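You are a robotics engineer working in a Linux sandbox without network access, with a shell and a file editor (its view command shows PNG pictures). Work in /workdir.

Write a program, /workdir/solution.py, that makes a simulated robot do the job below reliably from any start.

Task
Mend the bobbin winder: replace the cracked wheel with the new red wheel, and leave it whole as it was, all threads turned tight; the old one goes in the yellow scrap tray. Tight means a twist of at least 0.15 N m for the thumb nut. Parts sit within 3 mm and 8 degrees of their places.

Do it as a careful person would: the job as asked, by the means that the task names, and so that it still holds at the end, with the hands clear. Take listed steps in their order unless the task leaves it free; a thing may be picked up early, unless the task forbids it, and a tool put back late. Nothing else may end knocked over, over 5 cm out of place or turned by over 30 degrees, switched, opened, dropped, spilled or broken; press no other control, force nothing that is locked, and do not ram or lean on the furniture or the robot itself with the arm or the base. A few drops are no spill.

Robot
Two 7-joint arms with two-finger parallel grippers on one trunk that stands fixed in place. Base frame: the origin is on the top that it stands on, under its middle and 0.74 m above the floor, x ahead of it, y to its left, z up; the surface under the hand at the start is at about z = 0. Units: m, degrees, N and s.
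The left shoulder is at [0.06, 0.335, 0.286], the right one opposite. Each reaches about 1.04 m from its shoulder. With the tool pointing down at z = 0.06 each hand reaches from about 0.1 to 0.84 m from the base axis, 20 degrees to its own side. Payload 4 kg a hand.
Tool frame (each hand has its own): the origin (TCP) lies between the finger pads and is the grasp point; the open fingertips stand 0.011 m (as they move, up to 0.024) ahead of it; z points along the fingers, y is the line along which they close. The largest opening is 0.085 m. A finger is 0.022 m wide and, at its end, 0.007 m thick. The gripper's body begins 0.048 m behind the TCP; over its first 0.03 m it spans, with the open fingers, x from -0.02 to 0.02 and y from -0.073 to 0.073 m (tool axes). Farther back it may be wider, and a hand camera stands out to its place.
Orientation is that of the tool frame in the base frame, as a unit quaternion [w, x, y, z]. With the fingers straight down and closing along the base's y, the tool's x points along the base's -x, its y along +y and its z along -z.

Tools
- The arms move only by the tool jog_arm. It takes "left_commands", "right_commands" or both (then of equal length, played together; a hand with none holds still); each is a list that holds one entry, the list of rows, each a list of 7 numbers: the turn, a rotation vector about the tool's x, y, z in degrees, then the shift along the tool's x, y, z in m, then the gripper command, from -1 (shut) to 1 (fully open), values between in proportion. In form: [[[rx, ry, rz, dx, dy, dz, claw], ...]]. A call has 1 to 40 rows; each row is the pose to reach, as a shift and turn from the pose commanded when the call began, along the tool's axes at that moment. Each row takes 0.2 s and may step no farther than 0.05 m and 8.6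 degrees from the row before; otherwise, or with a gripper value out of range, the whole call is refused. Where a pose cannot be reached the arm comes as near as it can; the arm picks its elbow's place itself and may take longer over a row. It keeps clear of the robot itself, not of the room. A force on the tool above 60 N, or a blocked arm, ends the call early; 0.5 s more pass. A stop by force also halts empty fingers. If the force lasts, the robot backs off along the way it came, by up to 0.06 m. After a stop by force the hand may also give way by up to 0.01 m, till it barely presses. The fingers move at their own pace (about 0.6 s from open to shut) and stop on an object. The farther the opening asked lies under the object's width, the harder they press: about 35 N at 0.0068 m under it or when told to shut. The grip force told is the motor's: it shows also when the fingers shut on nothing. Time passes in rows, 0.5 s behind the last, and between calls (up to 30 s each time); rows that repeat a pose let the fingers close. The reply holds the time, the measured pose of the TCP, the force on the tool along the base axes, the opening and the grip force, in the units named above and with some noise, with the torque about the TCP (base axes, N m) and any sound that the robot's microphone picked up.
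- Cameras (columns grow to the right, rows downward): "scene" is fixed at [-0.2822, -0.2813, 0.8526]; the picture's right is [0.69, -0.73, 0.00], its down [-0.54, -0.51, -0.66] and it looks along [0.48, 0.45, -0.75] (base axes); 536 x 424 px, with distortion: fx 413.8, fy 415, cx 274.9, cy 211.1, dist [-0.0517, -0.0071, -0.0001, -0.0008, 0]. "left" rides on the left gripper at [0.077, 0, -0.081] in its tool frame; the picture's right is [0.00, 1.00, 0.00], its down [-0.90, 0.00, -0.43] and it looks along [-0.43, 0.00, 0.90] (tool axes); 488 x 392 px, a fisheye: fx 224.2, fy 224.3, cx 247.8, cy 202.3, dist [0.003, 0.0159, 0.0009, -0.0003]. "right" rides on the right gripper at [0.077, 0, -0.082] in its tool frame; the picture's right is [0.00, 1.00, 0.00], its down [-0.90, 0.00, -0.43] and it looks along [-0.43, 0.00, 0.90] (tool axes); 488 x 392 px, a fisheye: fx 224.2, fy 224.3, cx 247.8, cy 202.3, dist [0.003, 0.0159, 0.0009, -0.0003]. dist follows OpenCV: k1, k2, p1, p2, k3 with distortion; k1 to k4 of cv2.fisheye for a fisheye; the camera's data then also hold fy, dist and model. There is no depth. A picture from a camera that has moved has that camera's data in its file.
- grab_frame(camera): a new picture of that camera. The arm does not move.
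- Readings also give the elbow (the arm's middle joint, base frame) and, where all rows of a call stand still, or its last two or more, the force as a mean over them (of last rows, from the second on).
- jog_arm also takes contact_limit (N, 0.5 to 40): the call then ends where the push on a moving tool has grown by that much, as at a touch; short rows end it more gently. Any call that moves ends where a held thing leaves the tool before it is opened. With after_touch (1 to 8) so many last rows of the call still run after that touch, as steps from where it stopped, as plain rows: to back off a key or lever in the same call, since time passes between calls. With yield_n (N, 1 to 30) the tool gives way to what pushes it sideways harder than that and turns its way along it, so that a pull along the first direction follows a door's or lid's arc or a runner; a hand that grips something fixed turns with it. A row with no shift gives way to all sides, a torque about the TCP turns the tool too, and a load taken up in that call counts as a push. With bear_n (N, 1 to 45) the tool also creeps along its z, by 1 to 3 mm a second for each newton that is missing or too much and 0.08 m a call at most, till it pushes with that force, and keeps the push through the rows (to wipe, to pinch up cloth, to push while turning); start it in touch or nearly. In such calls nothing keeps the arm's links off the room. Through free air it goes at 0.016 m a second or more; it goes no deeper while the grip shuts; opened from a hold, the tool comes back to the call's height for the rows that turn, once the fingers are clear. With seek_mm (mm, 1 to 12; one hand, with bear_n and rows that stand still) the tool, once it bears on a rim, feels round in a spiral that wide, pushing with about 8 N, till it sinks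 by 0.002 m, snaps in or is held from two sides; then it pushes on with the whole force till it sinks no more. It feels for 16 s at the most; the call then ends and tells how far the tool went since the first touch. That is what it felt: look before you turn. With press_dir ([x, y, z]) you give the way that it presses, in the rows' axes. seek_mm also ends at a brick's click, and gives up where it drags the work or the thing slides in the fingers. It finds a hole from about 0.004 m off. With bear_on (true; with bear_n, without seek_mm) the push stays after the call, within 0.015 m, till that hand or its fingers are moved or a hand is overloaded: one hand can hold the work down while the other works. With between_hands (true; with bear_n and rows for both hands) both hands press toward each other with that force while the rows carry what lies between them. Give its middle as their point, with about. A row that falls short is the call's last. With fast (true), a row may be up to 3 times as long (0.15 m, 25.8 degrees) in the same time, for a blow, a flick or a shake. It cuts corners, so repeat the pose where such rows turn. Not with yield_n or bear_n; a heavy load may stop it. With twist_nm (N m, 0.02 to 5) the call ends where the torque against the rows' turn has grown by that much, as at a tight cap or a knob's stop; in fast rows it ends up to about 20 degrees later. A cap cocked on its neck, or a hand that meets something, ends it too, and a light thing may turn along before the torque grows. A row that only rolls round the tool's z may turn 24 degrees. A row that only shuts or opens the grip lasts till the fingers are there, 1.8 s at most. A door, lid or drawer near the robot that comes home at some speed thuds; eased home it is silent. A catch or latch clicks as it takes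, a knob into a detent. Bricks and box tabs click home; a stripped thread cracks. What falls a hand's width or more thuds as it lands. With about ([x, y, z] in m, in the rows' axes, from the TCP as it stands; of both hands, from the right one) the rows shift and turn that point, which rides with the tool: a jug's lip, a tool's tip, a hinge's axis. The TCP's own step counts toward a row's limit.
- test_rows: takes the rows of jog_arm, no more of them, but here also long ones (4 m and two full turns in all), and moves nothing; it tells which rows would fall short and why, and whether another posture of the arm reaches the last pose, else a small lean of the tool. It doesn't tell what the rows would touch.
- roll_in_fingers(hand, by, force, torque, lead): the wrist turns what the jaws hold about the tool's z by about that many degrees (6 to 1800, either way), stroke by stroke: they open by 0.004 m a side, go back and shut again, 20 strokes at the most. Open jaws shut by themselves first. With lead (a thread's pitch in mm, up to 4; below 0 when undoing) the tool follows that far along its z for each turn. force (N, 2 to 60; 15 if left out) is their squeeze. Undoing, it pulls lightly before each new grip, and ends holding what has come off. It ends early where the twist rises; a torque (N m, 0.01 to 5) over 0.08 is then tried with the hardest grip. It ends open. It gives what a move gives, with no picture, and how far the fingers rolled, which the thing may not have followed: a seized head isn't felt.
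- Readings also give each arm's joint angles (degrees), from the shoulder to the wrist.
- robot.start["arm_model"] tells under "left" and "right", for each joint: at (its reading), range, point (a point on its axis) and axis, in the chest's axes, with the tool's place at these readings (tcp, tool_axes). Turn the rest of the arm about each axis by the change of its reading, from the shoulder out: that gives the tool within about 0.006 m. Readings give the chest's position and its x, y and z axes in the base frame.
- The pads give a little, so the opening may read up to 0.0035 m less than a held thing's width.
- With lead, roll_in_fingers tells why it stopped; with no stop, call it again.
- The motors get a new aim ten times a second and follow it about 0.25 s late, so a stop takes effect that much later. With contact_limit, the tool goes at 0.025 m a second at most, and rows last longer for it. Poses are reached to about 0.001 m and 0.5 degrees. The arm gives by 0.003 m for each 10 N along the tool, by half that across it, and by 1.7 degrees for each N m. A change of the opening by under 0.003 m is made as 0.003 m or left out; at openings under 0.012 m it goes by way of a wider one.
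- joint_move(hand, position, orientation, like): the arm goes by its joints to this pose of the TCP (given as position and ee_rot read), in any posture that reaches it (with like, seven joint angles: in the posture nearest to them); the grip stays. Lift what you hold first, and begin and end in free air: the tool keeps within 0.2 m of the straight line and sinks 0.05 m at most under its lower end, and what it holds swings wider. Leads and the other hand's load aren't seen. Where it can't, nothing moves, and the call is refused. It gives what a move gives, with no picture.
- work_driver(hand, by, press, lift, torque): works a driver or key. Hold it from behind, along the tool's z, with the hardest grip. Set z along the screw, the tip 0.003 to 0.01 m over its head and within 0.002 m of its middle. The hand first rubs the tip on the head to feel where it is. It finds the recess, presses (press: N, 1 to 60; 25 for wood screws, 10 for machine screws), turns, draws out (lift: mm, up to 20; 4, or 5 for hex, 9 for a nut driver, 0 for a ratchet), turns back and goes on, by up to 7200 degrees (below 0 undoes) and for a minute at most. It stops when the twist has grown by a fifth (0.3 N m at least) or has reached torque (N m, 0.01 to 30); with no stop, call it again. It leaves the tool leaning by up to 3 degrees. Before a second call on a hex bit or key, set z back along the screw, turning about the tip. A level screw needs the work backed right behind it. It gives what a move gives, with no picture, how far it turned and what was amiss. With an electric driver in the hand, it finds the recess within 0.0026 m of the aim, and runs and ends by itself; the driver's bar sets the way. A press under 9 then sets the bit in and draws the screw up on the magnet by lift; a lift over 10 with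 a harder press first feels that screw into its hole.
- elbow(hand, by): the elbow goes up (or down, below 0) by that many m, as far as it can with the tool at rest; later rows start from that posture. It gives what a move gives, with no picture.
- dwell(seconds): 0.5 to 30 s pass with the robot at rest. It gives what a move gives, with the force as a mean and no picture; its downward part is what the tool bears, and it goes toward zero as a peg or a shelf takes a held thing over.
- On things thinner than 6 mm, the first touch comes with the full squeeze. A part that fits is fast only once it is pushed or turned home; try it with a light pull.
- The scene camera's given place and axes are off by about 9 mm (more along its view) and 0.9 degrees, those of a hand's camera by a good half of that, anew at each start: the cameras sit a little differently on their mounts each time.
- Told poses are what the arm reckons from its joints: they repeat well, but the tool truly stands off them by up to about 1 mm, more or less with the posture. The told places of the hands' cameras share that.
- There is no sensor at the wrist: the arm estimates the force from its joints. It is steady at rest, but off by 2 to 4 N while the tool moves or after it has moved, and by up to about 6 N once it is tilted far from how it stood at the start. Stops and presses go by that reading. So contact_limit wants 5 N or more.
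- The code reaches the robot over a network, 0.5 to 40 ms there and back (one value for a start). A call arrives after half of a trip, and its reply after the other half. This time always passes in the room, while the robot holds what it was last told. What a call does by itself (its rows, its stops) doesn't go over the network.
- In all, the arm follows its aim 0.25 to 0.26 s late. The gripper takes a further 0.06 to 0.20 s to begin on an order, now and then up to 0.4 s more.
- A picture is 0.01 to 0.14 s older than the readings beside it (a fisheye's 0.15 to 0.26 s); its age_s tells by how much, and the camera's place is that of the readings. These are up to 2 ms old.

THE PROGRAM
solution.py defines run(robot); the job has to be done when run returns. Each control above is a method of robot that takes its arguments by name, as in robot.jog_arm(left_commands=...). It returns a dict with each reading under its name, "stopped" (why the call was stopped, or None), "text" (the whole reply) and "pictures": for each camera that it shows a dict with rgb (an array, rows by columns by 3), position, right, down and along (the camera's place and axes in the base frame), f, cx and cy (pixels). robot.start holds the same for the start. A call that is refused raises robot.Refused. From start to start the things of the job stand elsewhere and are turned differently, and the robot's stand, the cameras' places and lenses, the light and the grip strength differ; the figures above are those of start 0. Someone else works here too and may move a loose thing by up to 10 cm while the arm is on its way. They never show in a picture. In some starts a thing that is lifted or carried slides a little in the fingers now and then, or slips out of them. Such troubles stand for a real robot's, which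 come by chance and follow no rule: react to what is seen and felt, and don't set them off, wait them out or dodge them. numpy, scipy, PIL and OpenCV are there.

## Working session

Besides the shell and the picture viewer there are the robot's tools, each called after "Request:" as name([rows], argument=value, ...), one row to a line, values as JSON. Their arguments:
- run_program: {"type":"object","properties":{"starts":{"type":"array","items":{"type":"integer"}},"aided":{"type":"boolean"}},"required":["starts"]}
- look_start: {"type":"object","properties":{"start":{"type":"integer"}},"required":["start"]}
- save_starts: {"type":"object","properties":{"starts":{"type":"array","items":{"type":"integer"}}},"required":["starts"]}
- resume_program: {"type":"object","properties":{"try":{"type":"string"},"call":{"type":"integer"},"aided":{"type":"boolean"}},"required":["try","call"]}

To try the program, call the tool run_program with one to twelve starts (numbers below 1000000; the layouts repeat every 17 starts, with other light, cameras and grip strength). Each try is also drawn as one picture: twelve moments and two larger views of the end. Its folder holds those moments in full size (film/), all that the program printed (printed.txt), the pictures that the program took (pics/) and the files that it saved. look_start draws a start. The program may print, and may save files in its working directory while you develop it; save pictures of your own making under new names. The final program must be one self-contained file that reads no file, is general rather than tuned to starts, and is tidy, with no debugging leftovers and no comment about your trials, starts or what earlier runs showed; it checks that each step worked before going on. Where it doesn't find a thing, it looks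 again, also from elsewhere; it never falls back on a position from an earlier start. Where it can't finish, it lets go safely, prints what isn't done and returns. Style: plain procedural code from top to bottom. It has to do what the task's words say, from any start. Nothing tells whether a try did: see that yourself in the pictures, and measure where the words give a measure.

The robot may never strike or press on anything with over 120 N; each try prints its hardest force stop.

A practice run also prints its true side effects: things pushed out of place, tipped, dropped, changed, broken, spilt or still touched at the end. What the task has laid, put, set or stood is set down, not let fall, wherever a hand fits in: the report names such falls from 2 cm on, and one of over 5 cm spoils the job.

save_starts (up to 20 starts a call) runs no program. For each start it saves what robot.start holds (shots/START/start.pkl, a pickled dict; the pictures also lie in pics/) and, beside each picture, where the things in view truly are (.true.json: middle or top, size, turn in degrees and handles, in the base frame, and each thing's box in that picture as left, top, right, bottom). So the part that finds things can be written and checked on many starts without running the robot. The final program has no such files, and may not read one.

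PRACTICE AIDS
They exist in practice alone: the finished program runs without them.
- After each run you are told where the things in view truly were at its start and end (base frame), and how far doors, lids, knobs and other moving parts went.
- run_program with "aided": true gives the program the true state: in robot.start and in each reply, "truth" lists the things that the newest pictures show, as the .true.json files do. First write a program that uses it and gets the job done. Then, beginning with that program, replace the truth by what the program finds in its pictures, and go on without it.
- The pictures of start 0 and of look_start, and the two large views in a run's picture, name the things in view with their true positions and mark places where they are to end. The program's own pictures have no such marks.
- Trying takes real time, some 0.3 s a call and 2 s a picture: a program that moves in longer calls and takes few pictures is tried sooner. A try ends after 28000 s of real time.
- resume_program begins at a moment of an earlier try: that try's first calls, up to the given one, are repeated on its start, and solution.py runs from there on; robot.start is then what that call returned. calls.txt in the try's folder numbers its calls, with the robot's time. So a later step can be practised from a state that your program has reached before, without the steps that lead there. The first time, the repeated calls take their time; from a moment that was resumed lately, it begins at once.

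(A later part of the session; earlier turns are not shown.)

```bash
cd /workdir && cat src/s3_motion.py
```

```text
# ---------------------------------------------------------------- the parts

def part(shape, seen, width, height, seat=None, engages=0.0, length=0.0, grip=0, facets=15, turns=0,
         metal=False, tipped=()):
    """A part's template and the score at which it counts as seen; its width in the jaws and its
    height; its seat (along the winder, height) and how far it slides onto its pin there; the yaw
    of its grip against the winder's, and the angle to the next grip; and how far round its yaw
    has to be looked for."""
    half = width / 2
    rim = oblong(length / 2, half, 0, 9, 2) if length else circle(half, 0, 8)
    around = oblong(length / 2 + 0.01, half + 0.012, 0, 9, 1) if length else circle(1.3 * half + 0.008, 0)
    face = lambda colour: [(circle(0.6 * half, height, 8), colour, 0.3)] if metal else []
    return SimpleNamespace(
        shape=shape, seen=seen, on_heap=with_colours(shape, face(PALE), seen + 0.1 + 0.25 * metal),
        on_table=with_colours(shape, [(around, WOOD, 0.3), *face(GREY)], seen + 0.38 + 0.2 * metal),
        lump=template([(circle(half, half), 1)], [(circle(0.4 * half, half, 8), WOOD, -0.6), (around, WOOD, 0.6)]),
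        rim=rim[:, :3], width=width, height=height, seat=seat, engages=engages, length=length,
        grip=grip, facets=facets, turns=turns, tipped=tipped)


PARTS = {
    "bobbin": part(BOBBIN, 0.3, 0.020, 0.012, (0.043, 0.044), 0.013, metal=True, tipped=BOBBIN_TIPPED),
    "crank": part(CRANK, 0.6, 0.040, 0.032, (-0.029, 0.044), 0.010, grip=90, facets=60, turns=180,
                  tipped=CRANK_TIPPED),
    "first nut": part(NUT, 0.3, 0.026, 0.015, (-0.090, 0.043), 0.009, metal=True, tipped=NUT_TIPPED),
    "second nut": part(NUT, 0.3, 0.026, 0.015, (0.090, 0.043), 0.009, metal=True, tipped=NUT_TIPPED),
    "cover": part(COVER, 0.45, 0.044, 0.009, (0.0, 0.034), 0.023, length=0.208, facets=180, turns=180),
    "cracked wheel": part(OLD_WHEEL, 0.45, 0.034, 0.012, (0.016, 0.014), 0.012, tipped=OLD_WHEEL_TIPPED),
    "red wheel": part(NEW_WHEEL, 0.6, 0.034, 0.012, (0.016, 0.014), 0.012, tipped=NEW_WHEEL_TIPPED)}
THINGS = {**PARTS, "tray": part(TRAY, 0.55, 0.09, 0.025, length=0.11, turns=90)}
NUTS = ("first nut", "second nut")
CRANK_IN_JAWS = 0.0406
TRAY_FLOOR = 0.004
THREAD_PITCH = 0.001
THREAD_LENGTH = 0.006


class Setback(Exception):
    """A step has gone wrong and may be tried again."""


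class NoRoom(Setback):
    """There is no free spot for the part in the hand."""


class Stuck(Exception):
    """The job cannot go on."""


# ---------------------------------------------------------------- room to move

SHOULDERS = {"left": np.array([0.06, 0.333, 0.286]), "right": np.array([0.06, -0.333, 0.286])}
UPPER_ARM, FOREARM, WRIST_TO_TCP = 0.42, 0.314, 0.31
CAMERA_AT = np.array([0.077, 0, -0.081])
WIDE_OPEN, EMPTY = 0.085, 0.005
HIGH = 0.37
BENCH_HALVES = (0.59, 0.455)
MAP_CORNER, MAP_CELL, MAP_SIZE = np.array([-0.2, -0.7]), 0.004, (225, 350)


def block(place, x, y, half_x, half_y, rounding, top):
    """An upright box with rounded corners that stands on the table."""
    return [*placed(place, [[x, y, 0]])[0, :2], place[3], half_x, half_y, rounding, place[2] + top]


def blocks_of(name, place):
    if name == "winder":
        pins = [(-0.09, 0.008, 0.034), (0.09, 0.008, 0.034), (-0.09, 0.003, 0.052), (0.09, 0.003, 0.052),
                (-0.029, 0.028, 0.026), (-0.029, 0.005, 0.054), (0.016, 0.003, 0.026),
                (0.043, 0.009, 0.026), (0.043, 0.003, 0.057)]
        return [block(place, 0, 0, 0.11, 0.037, 0, 0.012), block(place, 0, 0, 0.129, 0.009, 0, 0.006),
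                *[block(place, u, 0, 0, 0, radius, top) for u, radius, top in pins]]
    if name == "tray":
        return [block(place, 0, 0, 0.055, 0.045, 0, TRAY_FLOOR),
                *[block(place, s * 0.0535, 0, 0.0015, 0.045, 0, 0.025) for s in (-1, 1)],
                *[block(place, 0, s * 0.0435, 0.055, 0.0015, 0, 0.025) for s in (-1, 1)]]
    if name == "leaflet":
        steps = [(0, 0.014), (0.008, 0.032), *[(y, min(0.27, 1.73 * y + 0.03)) for y in np.arange(0.02, 0.15, 0.02)]]
        return [block(place, 0, (0.2 + front) / 2, 0.215, (0.2 - front) / 2, 0, top) for front, top in steps]
    thing = PARTS[name]
    if thing.length:
        return [block(place, 0, 0, thing.length / 2, thing.width / 2, 0, thing.height)]
    return [block(place, 0, 0, 0, 0, thing.width / 2, thing.height)]


def walls(job):
    """The arms keep to the stretch of bench round the winder, as walls may lie beyond it."""
    winder = job.places.get("winder")
    sides = [(s * (BENCH_HALVES[0] + 1), 0) for s in (-1, 1)] + [(0, s * (BENCH_HALVES[1] + 1)) for s in (-1, 1)]
    return [block(winder, x, y, 1, 1, 0, 1) for x, y in sides if winder is not None]


def obstacles(job, skip=()):
    """The robot's own columns and all that is known. The hands keep high until the winder is found."""
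    mast = [[0, 0, 0, 0, 0, 0.05, 0.1], [-0.02, -0.005, 0, 0.06, 0, 0.03, 0.9]]
    columns = [[*shoulder[:2], 0, 0, 0, 0.055, 0.7] for shoulder in SHOULDERS.values()]
    things = [row for name, place in job.places.items() if name not in skip for row in blocks_of(name, place)]
    return np.array(mast + columns + (walls(job) + things or [[0, 0, 0, 2, 2, 0, 0.29]]))


def beside(points, blocks):
    """Level distance of each point from each block; below zero inside."""
    points, blocks = np.float32(points), np.float32(blocks)
    x, y = points[..., None, 0] - blocks[:, 0], points[..., None, 1] - blocks[:, 1]
    c, s = heading(blocks[:, 2]).T
    u, v = abs(c * x + s * y) - blocks[:, 3], abs(c * y - s * x) - blocks[:, 4]
    return outside_corner(u, v) - blocks[:, 5]


def outside_corner(u, v):
    """Signed distance from the quarter plane where u and v are below zero."""
    return np.sqrt(np.maximum(u, 0) ** 2 + np.maximum(v, 0) ** 2) + np.minimum(np.maximum(u, v), 0)


def surface_under(points, blocks, within=0.0):
    return np.max((beside(points, blocks) < within) * blocks[:, 6], axis=-1)


def bare_room(job, points):
    """How far each point is from anything that did not look like bare table at first."""
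    cells = np.clip(np.round((points[..., :2] - MAP_CORNER) / MAP_CELL).astype(int), 0, np.array(MAP_SIZE) - 1)
    return job.bare[cells[..., 0], cells[..., 1]]


def tool_axes(poses):
    (cy, sy), (cp, sp) = np.moveaxis(heading(poses[..., 3]), -1, 0), np.moveaxis(heading(poses[..., 4]), -1, 0)
    x, z = np.stack([cp * cy, cp * sy, sp], -1), np.stack([sp * cy, sp * sy, -cp], -1)
    return np.stack([x, np.cross(z, x), z], -1)


def tips_ahead(opening):
    return np.interp(opening, [0.026, 0.044, 0.06, WIDE_OPEN], [0.0242, 0.0224, 0.0195, 0.0112])


def hand_balls(arm, opening):
    """The hand and its load as balls (x, y, z, radius) in the tool frame."""
    half, tip = opening / 2, tips_ahead(opening)
    finger = [(0.007, half + 0.004, tip - 0.004, 0.004), (-0.007, half + 0.004, tip - 0.004, 0.004),
              (0, half + 0.005, tip - 0.02, 0.011), (0, half + 0.012, tip - 0.045, 0.018),
              (0, 0.046, -0.065, 0.028)]
    balls = [(x, s * y, z, radius) for x, y, z, radius in finger for s in (-1, 1)]
    balls += [(0.08, 0, -0.09, 0.028)] + [(0, 0, z, 0.047) for z in (-0.11, -0.17, -0.24, -0.31)]
    if arm.load:
        rim = placed([0.0, 0, -arm.load.droop, arm.load.turn], PARTS[arm.load.name].rim) * [1, -1, -1]
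        balls += [(*point, 0) for point in rim + arm.load.offset]
    return np.array(balls)


def gaps(poses, balls, blocks):
    """How far the hand is from each block at each of the poses."""
    balls, blocks, rows = np.float32(balls), np.float32(blocks), []
    for batch in batches(np.float32(poses), 100):
        points = batch[:, None, :3] + balls[:, :3] @ tool_axes(batch).transpose(0, 2, 1)
        rows.append((outside_corner(beside(points, blocks), points[..., 2:] - blocks[:, 6]) - balls[:, 3:]).min(axis=1))
    return np.vstack(rows)


def clearance(poses, balls, blocks):
    return gaps(poses, balls, blocks).min(axis=1)


def wrists(arm, poses):
    return poses[..., :3] - WRIST_TO_TCP * tool_axes(poses)[..., 2] - arm.shoulder


def wrist_turn(arm, poses):
    """The hand's yaw against the line from its shoulder: about the angle of the last joint."""
    return wrap(poses[..., 3] - bearing(wrists(arm, poses)))


def unwound(arm, poses):
    """The poses with yaws between which the wrist can turn without passing its stop."""
    poses = np.array(poses)
    poses[:, 3] = bearing(wrists(arm, poses)) + wrist_turn(arm, poses)
    return poses


def in_reach(job, arm, poses):
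    """Whether the arm can take the poses without leaning backward, with its elbow up and off the
    walls, and with its wrist clear of the other shoulder. The hand has to stay bent down from the
    forearm, as the elbow swings far out where the wrist is straight."""
    wrist, tool = wrists(arm, poses), tool_axes(poses)[..., 2]
    span = np.linalg.norm(wrist, axis=-1)
    bend = np.arccos(np.clip((UPPER_ARM ** 2 + span ** 2 - FOREARM ** 2) / (2 * UPPER_ARM * span), -1, 1))
    rise = np.arcsin(wrist[..., 2:] / span[..., None]) + bend[..., None]
    elbow = UPPER_ARM * np.concatenate([np.cos(rise) * heading(bearing(wrist)), np.sin(rise)], -1)
    forearm, sideways = (wrist - elbow) / FOREARM, heading(bearing(wrist) + 90)
    to_the_side = lambda vectors: np.sum(vectors[..., :2] * sideways, axis=-1)
    bent_down = to_the_side(np.cross(forearm, tool)) - 0.4 * abs(to_the_side(tool))
    elbow_room = beside(arm.shoulder + elbow, np.reshape(walls(job), (-1, 7))).min(axis=-1, initial=1)
    wrist_room = np.hypot(wrist[..., 0], wrist[..., 1] + 2 * arm.shoulder[1])
    return ((span > 0.25) & (span < 0.722) & (rise[..., 0] < np.radians(88)) & (elbow_room > 0.11)
            & (wrist_room > 0.121) & (bent_down > 0.08) & (np.sum(forearm * tool, -1) > np.cos(np.radians(112)))
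            & (abs(wrist_turn(arm, poses)) < 160))


# ---------------------------------------------------------------- moving a hand

def make_arm(robot, name):
    arm = SimpleNamespace(robot=robot, name=name, shoulder=SHOULDERS[name], opening=WIDE_OPEN,
                          load=None, mount=np.zeros(6), calibrated=False, trail=[])
    take_reading(arm, robot.start, 1)
    return arm


def take_reading(arm, reply, trust):
    """Note the measured pose, and draw the reckoned commanded pose that much toward it."""
    w, x, y, z = reply[arm.name + "_ee_rot"]
    arm.position, arm.rotation = np.array(reply[arm.name + "_position"]), Rotation.from_quat([x, y, z, w])
    arm.width, arm.elbow = reply[arm.name + "_gripper_width"], np.array(reply[arm.name + "_elbow"])
    if trust == 1:
        arm.aim = arm.position, arm.rotation
    elif trust:
        shift, turn = arm.position - arm.aim[0], (arm.rotation * arm.aim[1].inv()).as_rotvec()
        trust = 1 if np.linalg.norm(shift) > 0.0018 or np.linalg.norm(turn) > 0.02 else trust
        arm.aim = arm.aim[0] + trust * shift, Rotation.from_rotvec(trust * turn) * arm.aim[1]


def pose_of(position, rotation):
    axes = rotation.as_matrix()
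    return np.array([*position, bearing(axes[:, 1]) + 90, np.degrees(np.arcsin(axes[2, 0]))])


def measured(arm):
    return pose_of(arm.position, arm.rotation)


def raised(pose, by):
    return pose + np.array([0, 0, by, 0, 0])


def at_height(pose, z):
    return np.array([pose[0], pose[1], z, pose[3], pose[4]])


def path(arm, corners, step=0.03, turn=8.0):
    """The poses of rows that run through the corners."""
    corners, poses = unwound(arm, corners), []
    for start, end in zip(corners, corners[1:]):
        change = end - start
        count = np.ceil(max(np.linalg.norm(change[:3]) / step, np.linalg.norm(change[3:]) / turn, 1e-6))
        poses += [start + change * (i + 1) / count for i in range(int(count))]
    return np.array(poses)


def rows_for(arm, poses, opening):
    position, rotation = arm.aim
    turns = (rotation.inv() * Rotation.from_matrix(tool_axes(poses))).as_rotvec(degrees=True)
    shifts = rotation.inv().apply(poses[:, :3] - position)
    return np.column_stack([turns, shifts, np.full(len(poses), 2 * opening / WIDE_OPEN - 1)]).tolist()


def jog(arm, rows, trust, **options):
    reply = arm.robot.jog_arm(**{arm.name + "_commands": [rows]}, **options)
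    position, rotation = arm.aim
    arm.aim = position + rotation.apply(rows[-1][3:6]), rotation * Rotation.from_rotvec(rows[-1][:3], degrees=True)
    cut_short = reply["stopped"] or "out of reach" in reply["text"] or "bear_n" in options
    take_reading(arm, reply, 1 if cut_short else trust)
    return reply["stopped"]


def still_rows(arm, count):
    return [[0.0] * 6 + [2 * arm.opening / WIDE_OPEN - 1]] * count


def follow(job, arm, poses, opening=None, free=True, **options):
    """Set the grip, then run through the poses. Tells why the arm stopped early, if it did."""
    lead, stopped = 0, None
    if opening is not None and opening != arm.opening:
        arm.opening, lead = opening, 1
    while (len(poses) or lead) and not stopped:
        batch, poses = poses[:40 - lead], poses[40 - lead:]
        rows = still_rows(arm, lead) + (rows_for(arm, batch, arm.opening) if len(batch) else [])
        stopped, lead = jog(arm, rows, 0.4 if free else 0, **options), 0
        check_load(job, arm)
    return stopped


def astray(job, name, what):
    """Note that a thing may now lie anywhere near its last place, and give the setback for it."""
    job.threaded.pop(name, None)
    job.seated.discard(name)
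    job.lost.add(name)
    return Setback(f"the {name} {what}")


def check_load(job, arm):
    if arm.load and arm.width < (EMPTY if arm.load.askew else PARTS[arm.load.name].width - 0.006):
        name, place = arm.load.name, load_place(arm)
        place[2] = min(place[2], surface_under(place, obstacles(job)))
        job.places[name], arm.load = place, None
        raise astray(job, name, "slipped out of the fingers")


def load_place(arm):
    return np.array([*(arm.position + arm.rotation.apply(arm.load.offset)), measured(arm)[3] + arm.load.turn])


def grip(job, arm, opening):
    follow(job, arm, [], opening, free=False)


def move(job, arm, corners, opening=None, step=0.03):
    """Go through the corners in free air, with a short rest at each."""
    poses = path(arm, [pose_of(*arm.aim), *np.repeat(corners, 2, axis=0)], step)
    if follow(job, arm, poses, opening) or np.linalg.norm(arm.position - corners[-1][:3]) > 0.008:
        raise Setback(f"the {arm.name} hand did not get where it was sent")


def feel(job, arm, corner, end, limit, slow=0.0015):
    """Go to the corner and, slowly, on to the end, but stop at a touch. Tells if it touched."""
    poses = np.vstack([path(arm, [pose_of(*arm.aim), corner], 0.005), path(arm, [corner, end], slow)])
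    return bool(follow(job, arm, poses, free=False, contact_limit=limit))


def raise_elbow(job, arm, leeway=0.06):
    """The elbow creeps sideways as the wrist turns, toward whatever stands beside the bench."""
    sideways = heading(bearing(wrists(arm, measured(arm))) + 90)
    if abs((arm.elbow - arm.shoulder)[:2] @ sideways) > leeway:
        take_reading(arm, arm.robot.elbow(hand=arm.name, by=0.3), 0.4)
        check_load(job, arm)


def rise(job, arm, z):
    """Go straight up to a height, as far as the arm can."""
    here = pose_of(*arm.aim)
    follow(job, arm, path(arm, [here, at_height(here, max(here[2], z))], 0.012))


# ---------------------------------------------------------------- finding the way

def scatter(job, ends, count):
    """Random poses about the way between two poses."""
    shares = np.clip(job.chance.uniform(-0.3, 1.3, (count, 4)), 0, 1)[:, [0, 0, 1, 2, 3]]
    spread = job.chance.choice([0, 0.3, 1], (count, 3))[:, [0, 0, 1, 2, 2]] * [0.11, 0.11, 0.12, 70, 0]
    strays = spread * job.chance.normal(size=(count, 5))
    strays[:, 2] = abs(strays[:, 2])
    return ends[0] + shares * (ends[1] - ends[0]) + strays


def find_route(job, arm, goal, opening, count):
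    """The corners of the cheapest clear way to the goal, or None. They are chosen from so many
    random poses and from the corners of the hand's earlier ways.

    A way costs more where room is scarce and where a load is carried high or off the bare table.
    """
    balls, blocks = hand_balls(arm, opening), obstacles(job)
    ends = unwound(arm, [pose_of(*arm.aim), goal])
    least = np.minimum(0.005, gaps(ends, balls, blocks).min(axis=0) - 0.002)
    vias = unwound(arm, np.vstack([scatter(job, ends, count), *arm.trail[-count // 3:]]))
    nodes = np.vstack([ends, vias[in_reach(job, arm, vias) & (clearance(vias, balls, blocks) > 0.005)]])
    scaled = nodes * [1, 1, 1, 0.0016, 0.005]
    lengths = cdist(scaled, scaled)
    linked = np.argsort(np.argsort(lengths, axis=1), axis=1) < 12
    linked[:2] = True
    starts, stops = np.nonzero(np.triu(linked | linked.T, 1))
    counts = (lengths[starts, stops] / 0.012).astype(int) + 1
    legs = np.repeat(np.arange(len(counts)), counts)
    shares = np.concatenate([(np.arange(n) + 0.5) / n for n in counts])
    poses = nodes[starts[legs]] + shares[:, None] * (nodes[stops] - nodes[starts])[legs]
    rooms = gaps(poses, balls, blocks)
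    room = rooms.min(axis=1)
    tolls = 1 + 3 * ramp(room, 0.03, 0.012) + 30 * ramp(room, 0.012, 0.004) + 300 * ~in_reach(job, arm, poses)
    if arm.load:
        open_table = np.minimum(beside(poses, blocks).min(axis=1), bare_room(job, poses))
        tolls += poses[:, 2] / 0.04 + 6 * ramp(open_table, 0.04, 0.01)
    tolls[np.any(rooms < least, axis=1)] = np.inf
    costs = np.full(lengths.shape, np.inf)
    costs[starts, stops] = (lengths[starts, stops] + 1e-6) * np.bincount(legs, tolls) / counts + 0.08
    total, onward = dijkstra(costs, directed=False, indices=1, return_predecessors=True)
    if total[0] > 25:
        return None
    route = [onward[0]]
    while route[-1] != 1:
        route.append(onward[route[-1]])
    return nodes[route]


def robot_agrees(arm, corners):
    poses = path(arm, [pose_of(*arm.aim), *corners], 0.2, 45)
    reply = arm.robot.test_rows(**{arm.name + "_commands": [rows_for(arm, poses, arm.opening)]})
    return "every row is in reach" in reply["text"]


def travel(job, arm, goal, opening=WIDE_OPEN, lift=0.0):
    """Go to `lift` over the goal, if there is a way there and on down. Tells whether there was."""
    for count in (150, 450):
        corners = find_route(job, arm, raised(goal, lift), arm.width if arm.load else opening, count)
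        if corners is not None and robot_agrees(arm, [*corners, goal]):
            route = np.vstack([pose_of(*arm.aim), corners])
            arm.trail += list(corners[:-1])
            for corner in path(arm, route, np.inf, 25 if abs(route[:, 4]).max() > 20 else 65):
                move(job, arm, [corner], *((None, 0.022) if arm.load else (opening, 0.035)))
                raise_elbow(job, arm)
            return True
    return False


def ranked(job, arm, poses, costs, opening, lift, skip=(), least=0.0):
    """Those of the poses that have room and are in reach, the best first. After setbacks the
    order is shuffled a little, so that another try takes another way."""
    turns = wrist_turn(arm, poses)
    costs = costs + (turns / 130) ** 2 + abs(poses[:, 4]) / 15 * (1 + 0.5 * np.sin(np.radians(turns)) ** 2)
    usable = np.flatnonzero(in_reach(job, arm, poses) & in_reach(job, arm, raised(poses, lift)))
    usable = usable[np.argsort(costs[usable])[:6000]]
    poses, costs = poses[usable], costs[usable]
    balls, blocks = hand_balls(arm, opening), obstacles(job, skip)
    room, body_room = clearance(poses, balls, blocks), clearance(poses, balls[balls[:, 3] > 0.015], blocks)
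    costs += 2 * ramp(room, 0.004, -0.002) - 60 * np.minimum(room, 0.012) - 40 * np.minimum(body_room, 0.03)
    costs += 0.3 * max(0, job.setbacks - 1) * job.chance.random(len(costs))
    return poses[room >= least][np.argsort(costs[room >= least])]


def approach(job, arm, poses, costs, opening, lift, skip=(), least=0.0):
    """Go to `lift` over the best of the poses that there is a way to. Gives that pose, or None."""
    poses = ranked(job, arm, poses, costs, opening, lift, skip, least)
    for spacing in np.linspace(0.03, 0.1, 12):
        if not len(poses):
            break
        best = poses[0]
        if travel(job, arm, best, opening, lift):
            return best
        poses = poses[(np.hypot(*(poses[:, :2] - best[:2]).T) > spacing) | (poses[:, 4] != best[4])
                      | (abs(wrap(poses[:, 3] - best[3])) > 20)]
    return None


def go_home(job, arm):
    """Where there is no way home, the hand first backs out along its earlier ways."""
    retreat = arm.trail[-6:]
    while not travel(job, arm, arm.home):
        if not retreat:
            raise Setback(f"there is no clear way back for the {arm.name} hand")
        travel(job, arm, retreat.pop(), arm.opening)


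def use(job, arm):
    """Only one hand at a time is over the table."""
    if job.active is not arm:
        go_home(job, job.active)
        job.active = arm
```

```bash
cd /workdir && sed -n 1,480p src/s4_job.py
```

```text
# ---------------------------------------------------------------- getting to know the table

OUTLOOKS = [(0.27, 0.15), (0.38, 0.03), (0.2, 0.08)]
ALL_YAWS = np.arange(0, 360, 15)


def look(arm):
    return make_view(arm.robot.grab_frame(camera=arm.name)["pictures"][arm.name], arm.mount)


def look_round(job, arm, outlook):
    """Three pictures from high over the table, across from the arm's shoulder."""
    side = -np.sign(arm.shoulder[1])
    spot = np.array([outlook[0], side * outlook[1]])
    views = []
    for turn in (80, 0, -80):
        travel(job, arm, np.array([*spot, HIGH, bearing(spot - arm.shoulder[:2]) + side * turn, 0]))
        views.append(look(arm))
    return views


def look_at(job, arm, place, way):
    """A picture of a place from close by and a little to one side, as far as the arm gets there."""
    ticks = np.arange(-0.28, 0.29, 0.04)
    poses = grid(place[0] + ticks, place[1] + ticks, [0.13, 0.16, 0.19], ALL_YAWS[::2], [-25, 0, 25])
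    axes = tool_axes(poses)
    cameras = poses[:, :3] + axes @ CAMERA_AT
    x, y, z = np.einsum("ij,ijk->ki", [*place[:2], 0] - cameras, axes)
    misplaced = np.linalg.norm(cameras - [*(place[:2] + 0.08 * heading(way)), 0.23], axis=1)
    costs = 30 * misplaced + 10 * np.arctan2(x, z) ** 2 + 3 * np.arctan2(y, z) ** 2
    approach(job, arm, poses, costs, WIDE_OPEN, 0, least=0.015)
    return look(arm)


def survey(job):
    """Find the winder and the leaflet that stands near it."""
    for outlook in OUTLOOKS:
        views = look_round(job, job.worker, outlook)
        winder, score = locate(views, WINDER, (0.3, 0, 0, 0), (0.3, 0.6, 0, 180), 0.018)
        if score > 1.33:
            leaflet, score = locate(views, LEAFLET, winder, (0.4, 0.4, 0, 90), 0.03)
            job.places["winder"] = winder
            if score > 0.6:
                job.places["leaflet"] = leaflet
            return views
    raise Stuck("the winder was not found")


def seat_of(winder, name):
    along, z = PARTS[name].seat
    return np.array([*placed(winder, [[along, 0, z]])[0], winder[3]])


def fit_mount(views, winder):
    """The hand camera's error and the winder's place that best explain where its parts show."""
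    fit = np.array([0, 0, 0, 0, 0, 0, winder[0], winder[1], np.radians(winder[3])])
    winder_of = lambda fit: np.array([fit[6], fit[7], 0, np.degrees(fit[8])])

    def misfit(fit):
        misses = []
        for view, name, ray in sightings:
            position, axes = remounted(*view.told, fit[:6])
            seat, ray = seat_of(winder_of(fit), name), axes @ ray
            drop = seat[2] + 0.012 - position[2]
            misses.append((position + ray * drop / ray[2])[:2] - seat[:2])
        return np.concatenate([*misses, fit[:6] * [0.02, 0.02, 0.01, 0.01, 0.01, 0.01]])

    for reach in (0.004, 0.004, 0.002):
        sightings = []
        for view in views:
            view.position, view.axes = remounted(*view.told, fit[:6])
            seen = winder_of(fit)
            if not fit[:6].any():
                seen = locate([view], WINDER, seen, (0.03, 0.03, 0.03, 5), 0.006)[0]
            for name in ("bobbin", "crank", *NUTS):
                place, score = locate([view], PARTS[name].shape, seat_of(seen, name), (reach, reach, 0, 0), 0.002)
                if score > PARTS[name].seen:
                    sightings.append((view, name, (place[:3] + [0, 0, 0.012] - view.position) @ view.axes))
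        result = least_squares(misfit, fit, loss="cauchy", f_scale=0.0005)
        fit = result.x
    if np.sum(np.hypot(*result.fun[:-6].reshape(-1, 2).T) < 0.0008) < 8:
        raise Setback("the winder's parts were not seen well enough")
    return fit[:6], winder_of(fit)


def calibrate(job):
    """Look at the winder from close by, with the wrist turned every way."""
    arm, winder = job.worker, job.places["winder"]
    lengthwise = winder[3] + 180 * (abs(wrist_turn(arm, np.array([*winder, 0]))) > 90)
    side = np.sign(wrist_turn(arm, measured(arm))) or 1
    views = []
    for along, turn in ((-0.05, 90 * side), (0.05, 90 * side), (0, 0), (0.02, -90 * side)):
        changes = np.arange(-60, 61, 15)
        poses = np.array([[*placed(winder, [[along, 0, 0.125]])[0], lengthwise + turn + change, 0]
                          for change in changes])
        if approach(job, arm, poses, abs(changes) / 15, WIDE_OPEN, 0, least=0.005) is not None:
            views.append(look(arm))
    if len(views) < 3:
        raise Setback("the hand could not get over the winder")
    either_way = [locate(views, WINDER, winder + [0, 0, 0, flip], (0.024, 0.024, 0.018, 5), 0.008) for flip in (0, 180)]
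    arm.mount, job.places["winder"] = fit_mount(views, best_of(either_way)[0])
    arm.calibrated = True


def map_bare_table(views):
    """For each cell of the table's plane, how far it is to the nearest that is not bare wood."""
    cells = grid(range(MAP_SIZE[0]), range(MAP_SIZE[1])) * MAP_CELL + MAP_CORNER
    cells = np.pad(cells, ((0, 0), (0, 1))).reshape(*MAP_SIZE, 3)
    wood = [cv2.medianBlur(sample(view, view.colours[WOOD], cells), 3) > 0.5 for view in views]
    return MAP_CELL * cv2.distanceTransform(np.uint8(np.any(wood, axis=0)), cv2.DIST_L2, 5)


# ---------------------------------------------------------------- keeping track of loose things

def search_table(job, views, name, around, reach, tipped=None):
    """The best sighting of a thing on the table near a place, and by how much it counts as seen."""
    thing, blocks = THINGS[name], obstacles(job, [name] if name in PARTS else THINGS)
    shape = tipped or thing.on_table
    place, score = locate(views, shape, (*around[:2], 0, 0), (reach, reach, 0, 180 if tipped else thing.turns),
                          thing.width / 5, lambda places: beside(places, blocks).min(axis=1) > 0.3 * thing.width)
    return place, score - shape.seen


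def low_blocks(job, skip, around, reach):
    """The things near a place that a part may have come to rest on; a far dummy keeps the list from being empty."""
    blocks = obstacles(job, ["leaflet", *skip])
    return np.vstack([blocks[(blocks[:, 6] < 0.1) & (beside(around, blocks) < reach)], [9, 9, 0, 0, 0, 0, 0]])


def search_heaps(job, views, name, around, reach):
    """Likewise for a part that lies on or against another thing, without taking that for it."""
    thing = PARTS[name]
    discs = [] if thing.length else [other for other in job.places if other in PARTS and other not in (name, "cover")]
    blocks = low_blocks(job, [name, *(set(discs) - job.seated)], around, 1.5 * reach + thing.shape.radius)
    screws = [] if thing.length else placed(job.places["winder"], [[-0.121, 0, 0], [0.121, 0, 0]])
    others = np.reshape([place[:2] for place in (*screws, *map(job.places.get, discs))], (-1, 2))

    def supported(places):
        points = placed(places, np.vstack([0.5 * thing.rim, thing.rim]))
        lowest = surface_under(points[:, :len(thing.rim)], blocks).min(axis=1)
        highest = surface_under(points, blocks, 0.011).max(axis=1)
        return ((highest > 0) & (places[:, 2] > lowest - 0.004) & (places[:, 2] < highest + 0.004)
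                & (cdist(places[:, :2], others).min(axis=1, initial=1) > 0.016))

    place, score = locate(views, thing.on_heap, (*around[:2], 0.03, 0), (reach, reach, 0.03, thing.turns),
                          thing.width / 5, supported)
    place[2] = max(0, place[2])
    return place, score - thing.on_heap.seen


def search_propped(job, views, around):
    """The best sighting of the cover on one of its long edges: its place, its margin and its tilt."""
    blocks = low_blocks(job, ["cover"], around, 0.23)
    for shapes, reach in ((COVER_PROPPED[1::2], 0.08), (COVER_PROPPED, 0.015)):
        sightings = []
        for shape in shapes:
            edge = shape.points[shape.points[:, 2] < 0.001]
            clear = lambda places: surface_under(placed(places, edge), blocks, -0.003).max(axis=1) < places[:, 2] + 0.006
            place, score = locate(views, shape, (*around[:2], 0.02, 0), (reach, reach, 0.02, 180), 0.009, clear)
            sightings.append((np.maximum(place, [-np.inf, -np.inf, 0, -np.inf]), score - shape.seen, shape.tilt))
        around = best_of(sightings)[0]
    return best_of(sightings)


def search_all(job, views, name, around):
    """The best sighting of a thing however it lies: its place, its margin and its tilt."""
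    sightings = [(*search_table(job, views, name, around, 0.15), 0)]
    sightings += [(*search_table(job, views, name, around, 0.15, shape), shape.tilt) for shape in THINGS[name].tipped]
    place, margin, tilt = best_of(sightings)
    if name in PARTS:
        heap = search_heaps(job, views, name, *((place, 0.015) if margin > 0.08 else (around, 0.13)))
        place, margin, tilt = best_of([*sightings, (*heap, 0)])
    if name == "cover" and margin < 0.35:
        return best_of([(place, margin, tilt), search_propped(job, views, around)])
    upside_down = name in NUTS and not tilt and margin > 0.15 and rate_all(views, COLLAR, place[None], 0)[0] > 0.21
    return place, margin, 180 if upside_down else tilt


def search_far(job, views, name):
    """Where on the whole table a thing seems to be; one that has rolled shows as a lump on what was bare."""
    last, blocks = job.places[name], obstacles(job, [name])
    place, margin = search_table(job, views, name, last, 0.45)
    if margin < 0.1 and THINGS[name].tipped:
        new = lambda places: np.minimum(bare_room(job, places), beside(places, blocks).min(axis=1)) > 0.01
        lump, score = locate(views, THINGS[name].lump, (*last[:2], 0, 0), (0.45, 0.45, 0, 0), 0.005, new)
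        place, margin = best_of([(place, margin), (lump, score - 0.9)])
    return place if margin > -0.05 else last


def hunt(job, name):
    """Look for a thing from all round its last place, then from high over the whole table. The
    more setbacks there have been, the better a sighting has to be to end the search. A small part
    may be half hidden, so a faint sighting is worth a try; a big thing has to show plainly."""
    if not job.active.load:
        use(job, job.worker)
    arm, views, best = job.active, [], (job.places[name], -1.0, 0)
    faintest = 0.15 if THINGS[name].length else -0.15
    for outlook in (None, None, *OUTLOOKS):
        views = look_round(job, arm, outlook) if outlook else views
        around = search_far(job, views, name) if views else job.places[name]
        views = [look_at(job, arm, around, way) for way in job.chance.uniform(0, 120) + np.array([0, 120, 240])]
        best = best_of([best, search_all(job, views, name, around)])
        if best[1] > np.clip(0.08 + 0.03 * job.setbacks, faintest, 0.2):
            break
    if best[1] < faintest:
        raise Stuck(f"the {name} was not found")
    job.places[name], _, job.tilts[name] = best


def find(job, arm, name):
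    """Look for a thing from over its last place, to make sure that it is still there."""
    last = job.places[name]
    place, margin = search_table(job, [look(arm)], name, last, 0.03)
    turned = wrap(2 * (place[3] - last[3])) / 2 if name == "cover" else 0
    if margin <= 0 or abs(turned) > 8 or apart(place, last) > (0.01 if arm.calibrated and name in PARTS else 0.018):
        raise astray(job, name, "is not where it was")
    if arm.calibrated:
        job.places[name] = np.array([*place[:3], last[3] + turned]) if THINGS[name].length else place


def sight(view, name, place, reach):
    """The best sighting of a part very near a place and at its height, and its margin."""
    thing = PARTS[name]
    turn = thing.turns and np.degrees(reach / thing.shape.radius)
    place, score = locate([view], thing.shape, place, (reach, reach, 0, turn), 0.002)
    return place, score - thing.seen


def flat_on_jaws(thing, turn):
    """The nearest turn at which a part's flats lie against the fingers."""
    return thing.grip + thing.facets * round((turn - thing.grip) / thing.facets)


def crank_turn(seen, opening):
    """The crank's rim is six-sided, so the opening tells its skew, and a picture only which way."""
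    flat, widened = flat_on_jaws(PARTS["crank"], seen), opening / CRANK_IN_JAWS
    skew = 30 - np.degrees(np.arccos(min(1, widened * np.cos(np.radians(30)))))
    return flat + np.sign(seen - flat) * max(0, skew)


def check_hold(arm):
    """Measure in a picture where the load sits between the fingers."""
    view, load, thing = look(arm), arm.load, PARTS[arm.load.name]
    upright = arm.rotation.as_matrix() * [1, -1, -1]
    view.position, view.axes = (view.position - arm.position) @ upright, upright.T @ view.axes
    guess = np.array([*(load.offset * [1, -1, -1]), load.turn])
    turn = 2 if thing.length else thing.turns and 15
    place, score = locate([view], thing.shape, guess, (0.009, 0.0005, 0, turn), 0.001)
    lower, lower_score = locate([view], thing.shape, guess - [0, 0, 0.003, 0], (0.009, 0.0005, 0.003, turn), 0.0015)
    if lower_score > score + 0.06:
        place, score = lower, lower_score
    if score > 0.6 * thing.seen:
        load.offset = place[:3] * [1, -1, -1]
        load.turn = crank_turn(place[3], arm.width) if load.name == "crank" else place[3]


# ---------------------------------------------------------------- picking up and setting down

ALL_PITCHES = (0, -8, 8, -16, 16, -24, 24, -32, 32)
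PITCH_RANGE = (-32, 50)
TIP_GAP = 0.0025
PIN_GAP, CARRY_LIFT, SEAT_LIFT, LOOK_LIFT = 0.013, 0.03, 0.05, 0.064


def grip_poses(place, width, yaws, pitches, shifts=(0,)):
    """Poses with the fingertips just over the underside of a part, shifted off its middle."""
    poses = grid([place[0]], [place[1]], [place[2] + TIP_GAP], yaws, pitches, shifts)
    poses, shifts, lean = poses[:, :5], poses[:, 5], np.sin(np.radians(poses[:, 4]))
    poses[:, :2] += (shifts + 0.008 * lean)[:, None] * heading(poses[:, 3])
    poses[:, 2] += 0.009 * abs(lean)
    poses[:, :3] -= tips_ahead(width) * tool_axes(poses)[..., 2]
    return poses


def carrying(load, places, yaws, pitches):
    """Poses that bring a load to each of the places."""
    poses = np.array([[*place[:3], yaw, pitch] for place in places for yaw in yaws for pitch in pitches])
    poses[:, :3] -= tool_axes(poses) @ load.offset
    return poses


def righting_pitch(poses, place, tilt):
    """The pitch to which a hand has to swing so that a tipped part falls flat out of its fingers."""
    return poses[..., 4] + (tilt - 30) * (1 if tilt == 180 else np.cos(np.radians(poses[..., 3] - place[3])))


def grip_shares(job, name):
    """How far off its middle a part may be gripped, in shares of its radius."""
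    return np.array([0, -0.2, 0.2, -0.4, 0.4] + [-0.6, 0.6, -0.8, 0.8] * (name == "cover" and name in job.lost))


def edgewise_grips(job, arm, poses, costs, tilt):
    """The jaws stand a propped cover on edge as they shut, so it may be gripped higher up, and
    nothing else should be between them."""
    lifts = np.array([0, 0.008, 0.016, 0.024]) * np.sin(np.radians(tilt))
    poses, blocks = np.vstack([raised(poses, lift) for lift in lifts]), obstacles(job, ["cover"])
    room = np.min([clearance(poses, hand_balls(arm, opening), blocks) for opening in (0.01, 0.025, 0.04)], axis=0)
    return poses, np.add.outer(60 * lifts, costs).ravel() + 6 * ramp(room, 0.004, -0.002)


def approach_grip(job, arm, name, pitches, opening):
    """Go over the best grip on a part. Gives its pose, or None. Where no proper grip fits a small
    part that has gone astray, any grip will do to get it into the open."""
    thing, place, tilt = PARTS[name], job.places[name], job.tilts.get(name, 0)
    shares, facets = grip_shares(job, name), thing.facets
    if name in job.seated:
        pitches, shares = [0], shares[:1]
    elif tilt and not thing.length:
        pitches = ALL_PITCHES
    if 0 < tilt < 180 or (name in job.seated and name not in NUTS):
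        facets = 180
    turns = ALL_YAWS if name in job.lost and not thing.length else ALL_YAWS[ALL_YAWS % facets == 0]
    turn, _, share = grid(turns, pitches, shares).T
    yaws = place[3] - (0 if tilt else job.turns[name]) + turns
    poses = grip_poses(place, thing.width, yaws, pitches, shares * thing.shape.radius)
    costs = 2 * abs(share) + 25 * (turn % facets > 0)
    if tilt and thing.length:
        poses, costs = edgewise_grips(job, arm, poses, costs, tilt)
    elif tilt:
        wanted = righting_pitch(poses, place, tilt)
        swing = np.clip(wanted, *PITCH_RANGE)
        costs += (swing / 30) ** 2 + abs(wanted - swing) / 6
    elif thing.turns and name not in job.seated:
        costs += abs(wrap(turn)) / 30
    return approach(job, arm, poses, costs, opening, SEAT_LIFT if name in job.seated else LOOK_LIFT, [name], -0.002)


def held_square(arm, name):
    return abs(arm.width - PARTS[name].width) < 0.004


def feel_down(job, arm, pose):
    for _ in range(2):
        if arm.position[2] > pose[2] + 0.003:
            feel(job, arm, at_height(pose, min(arm.position[2], pose[2] + 0.003)), pose, 8)


def close_on(job, arm, name, pose, opening):
    """Feel down round a part and grip it. Fingers that land on a neighbour try a step to each side."""
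    move(job, arm, [raised(pose, 0.025)])
    feel_down(job, arm, pose)
    for step in (0.005, -0.005, 0):
        if name in job.lost and arm.position[2] > pose[2] + 0.003:
            over, aside = raised(measured(arm), 0.004), pose + [*(step * heading(pose[3])), 0, 0, 0]
            feel(job, arm, over, at_height(aside, over[2]), 8, 0.003)
            feel_down(job, arm, aside)
    if pose[2] + 0.003 < arm.position[2] < pose[2] + 0.006:
        move(job, arm, [raised(measured(arm), 0.001)])
    if arm.position[2] < pose[2] + 0.007:
        grip(job, arm, 0)
    if arm.opening or not (arm.width > EMPTY if name in job.lost else held_square(arm, name)):
        grip(job, arm, opening)
        if name in job.threaded:
            raise Setback(f"the fingers did not close on the {name}")
        raise astray(job, name, "was not between the fingers")


def pick(job, arm, name, pitches):
    """Take a part up, unscrewing it if need be. Tells False if this hand cannot get at it."""
    use(job, arm)
    thing, planned = PARTS[name], job.places[name]
    opening = thing.width + (0.012 if name in job.threaded else 0.016 if arm.calibrated else 0.02)
    pose = approach_grip(job, arm, name, pitches, opening)
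    if pose is None:
        return False
    if name not in job.seated | job.lost:
        find(job, arm, name)
    place = job.places[name]
    pose[:2] += place[:2] - planned[:2]
    pose[3] += place[3] - planned[3] if thing.length else 0
    close_on(job, arm, name, pose, opening)
    if name in job.threaded:
        unscrew(job, arm, name, pose)
    else:
        hold(job, arm, name, place, pose[4])
        pull_free(job, arm, place, opening)
    lift = CARRY_LIFT + arm.load.droop
    if name in job.seated:
        job.seated.remove(name)
        job.turns[name], lift = arm.load.turn, thing.engages + PIN_GAP
    move(job, arm, [at_height(pose_of(*arm.aim), pose[2] + lift)], step=0.012)
    return True


def hold(job, arm, name, place, pitch):
    """Note that the hand now has the part that was at the place, centred by the jaws. A part that
    lay tipped, or on or against another, sits askew: it has to be set down and taken afresh. The
    place of a cover held edgewise is reckoned beside the fingers, where it will lie once it is flat."""
    thing, tilt = PARTS[name], job.tilts.pop(name, 0)
    del job.places[name]
    turn = flat_on_jaws(thing, wrap(place[3] - measured(arm)[3]))
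    heaped = place[2] > 0.002 or beside(placed(place, thing.rim), obstacles(job)).min() < 0.002
    askew = name in job.lost and (heaped or tilt > 0 or not held_square(arm, name) or apart(place, arm.position) > 0.05)
    point, droop = place[:3], 0.005 + askew * (0.005 + thing.length / 10)
    if tilt and not thing.length:
        point, droop = point + [0, 0, thing.width / 2 * np.sin(np.radians(tilt))], thing.width / 2 + 0.01
        pitch = np.clip(righting_pitch(measured(arm), place, tilt), *PITCH_RANGE)
    offset = arm.rotation.inv().apply(point - arm.position) * [1, 0, 1]
    edgewise = name == "cover" and not held_square(arm, name)
    if edgewise:
        offset[1] = -thing.width / 2 * np.cos(np.radians(turn))
    arm.load = SimpleNamespace(name=name, offset=offset, turn=turn, pitch=pitch, askew=askew, edgewise=edgewise,
                               droop=droop)
    job.lost.discard(name)


def pull_free(job, arm, place, opening):
    """Ease a part off its pin, if it may be on one."""
    name, here = arm.load.name, measured(arm)
    if name in job.seated or arm.load.askew:
        if feel(job, arm, here, raised(here, PARTS[name].engages + 0.003), 16, 0.003):
            feel(job, arm, here, here, 8)
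            let_go(job, arm, opening, place)
            raise Setback(f"the {name} did not come off") if name in job.seated else astray(job, name, "is caught")


def let_go(job, arm, opening, place):
    job.places[arm.load.name], arm.load = place, None
    grip(job, arm, opening)


def take(job, name, ways):
    """Pick a part up in the first of the ways (arm, pitches) that can. Tells whether one could."""
    if name in job.lost:
        hunt(job, name)
    return any(pick(job, arm, name, pitches) for arm, pitches in ways)


def set_down(job, arm, pose, floor, play):
    """Lower the load at the pose until it rests on something, and let go of it. The fingers lay a
    cover that stands on edge over onto its underside as they leave."""
    name, edgewise, leeway = arm.load.name, arm.load.edgewise, arm.load.droop + 0.004
    for _ in range(3):
        touched = feel(job, arm, at_height(pose, min(arm.position[2], pose[2] + leeway)), raised(pose, -0.008), 6)
        if arm.position[2] < pose[2] + leeway:
            break
    place = load_place(arm)
    if not touched or arm.position[2] > pose[2] + leeway:
        job.blocked += blocks_of(name, place)
        raise Setback(f"there was no footing for the {name}")
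    place[2] = floor
    aside = [*(-1.3 * arm.load.offset[1] * heading(pose[3] + 90)), 0, 0, 0]
    let_go(job, arm, (arm.width if edgewise else PARTS[name].width) + play, place)
    if edgewise:
        pose = at_height(pose, 0.052)
        feel(job, arm, pose, pose + aside, 8, 0.003)
        pose = measured(arm)
    move(job, arm, [raised(pose, SEAT_LIFT)], step=0.015)


def lean_needed(job, arm, places, pitches):
    """The least of the pitches with which a hand can grip at each place, with reach to spare."""
    outward, pitches = bearing(places[:, :2] - arm.shoulder[:2]), np.array(pitches)[:, None]
    poses = np.zeros((2, len(pitches), len(places), 5))
    poses[..., :2] = places[:, :2] + np.array([-0.01, 0.01])[:, None, None, None] * heading(outward)
    poses[..., 2], poses[..., 3], poses[..., 4] = 0.026, outward, pitches
    reached = (in_reach(job, arm, poses) & in_reach(job, arm, raised(poses, LOOK_LIFT))).all(axis=0)
    return np.where(reached, abs(pitches), np.inf).min(axis=0)


def parking_poses(job, arm, load, taker):
    """Poses that set a load on bare table in the taker's reach, and their costs. The working hand
    wants it near its seat, and the helping hand near the tray."""
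    thing, winder = PARTS[load.name], job.places["winder"]
    ticks = np.arange(-0.36, 0.361, 0.015)
    places = grid(winder[0] + ticks, winder[1] + ticks, [0], winder[3] + ALL_YAWS)
    leans = lean_needed(job, taker, places, [0] if taker is job.worker else ALL_PITCHES[:7])
    usable = np.isfinite(leans) & (bare_room(job, places) > thing.width / 2 + 0.015)
    places, leans, rims = places[usable], leans[usable], placed(places[usable], thing.rim)
    kept = [row for name, rows in job.reserved.items() if name != load.name for row in rows]
    blocks = np.vstack([obstacles(job), *job.taken, *job.blocked, *kept])
    room = np.minimum(bare_room(job, rims), beside(rims, blocks).min(axis=-1)).min(axis=-1)
    poses = np.column_stack([places - [0, 0, 0, load.turn], np.full(len(places), load.pitch)])
    poses[:, :3] -= tool_axes(poses) @ load.offset
    near = job.seats[load.name] if taker is job.worker else job.places["tray"]
    turns = abs(wrist_turn(arm, poses) - wrist_turn(arm, measured(arm)))
    costs = (8 * np.hypot(*(places[:, :2] - near[:2]).T) - 60 * np.minimum(room, 0.032) + leans / 30
             + 20 * np.maximum(0, 0.03 - places[:, 0]) + turns / 300)
    return poses[room > 0.015], costs[room > 0.015]
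```

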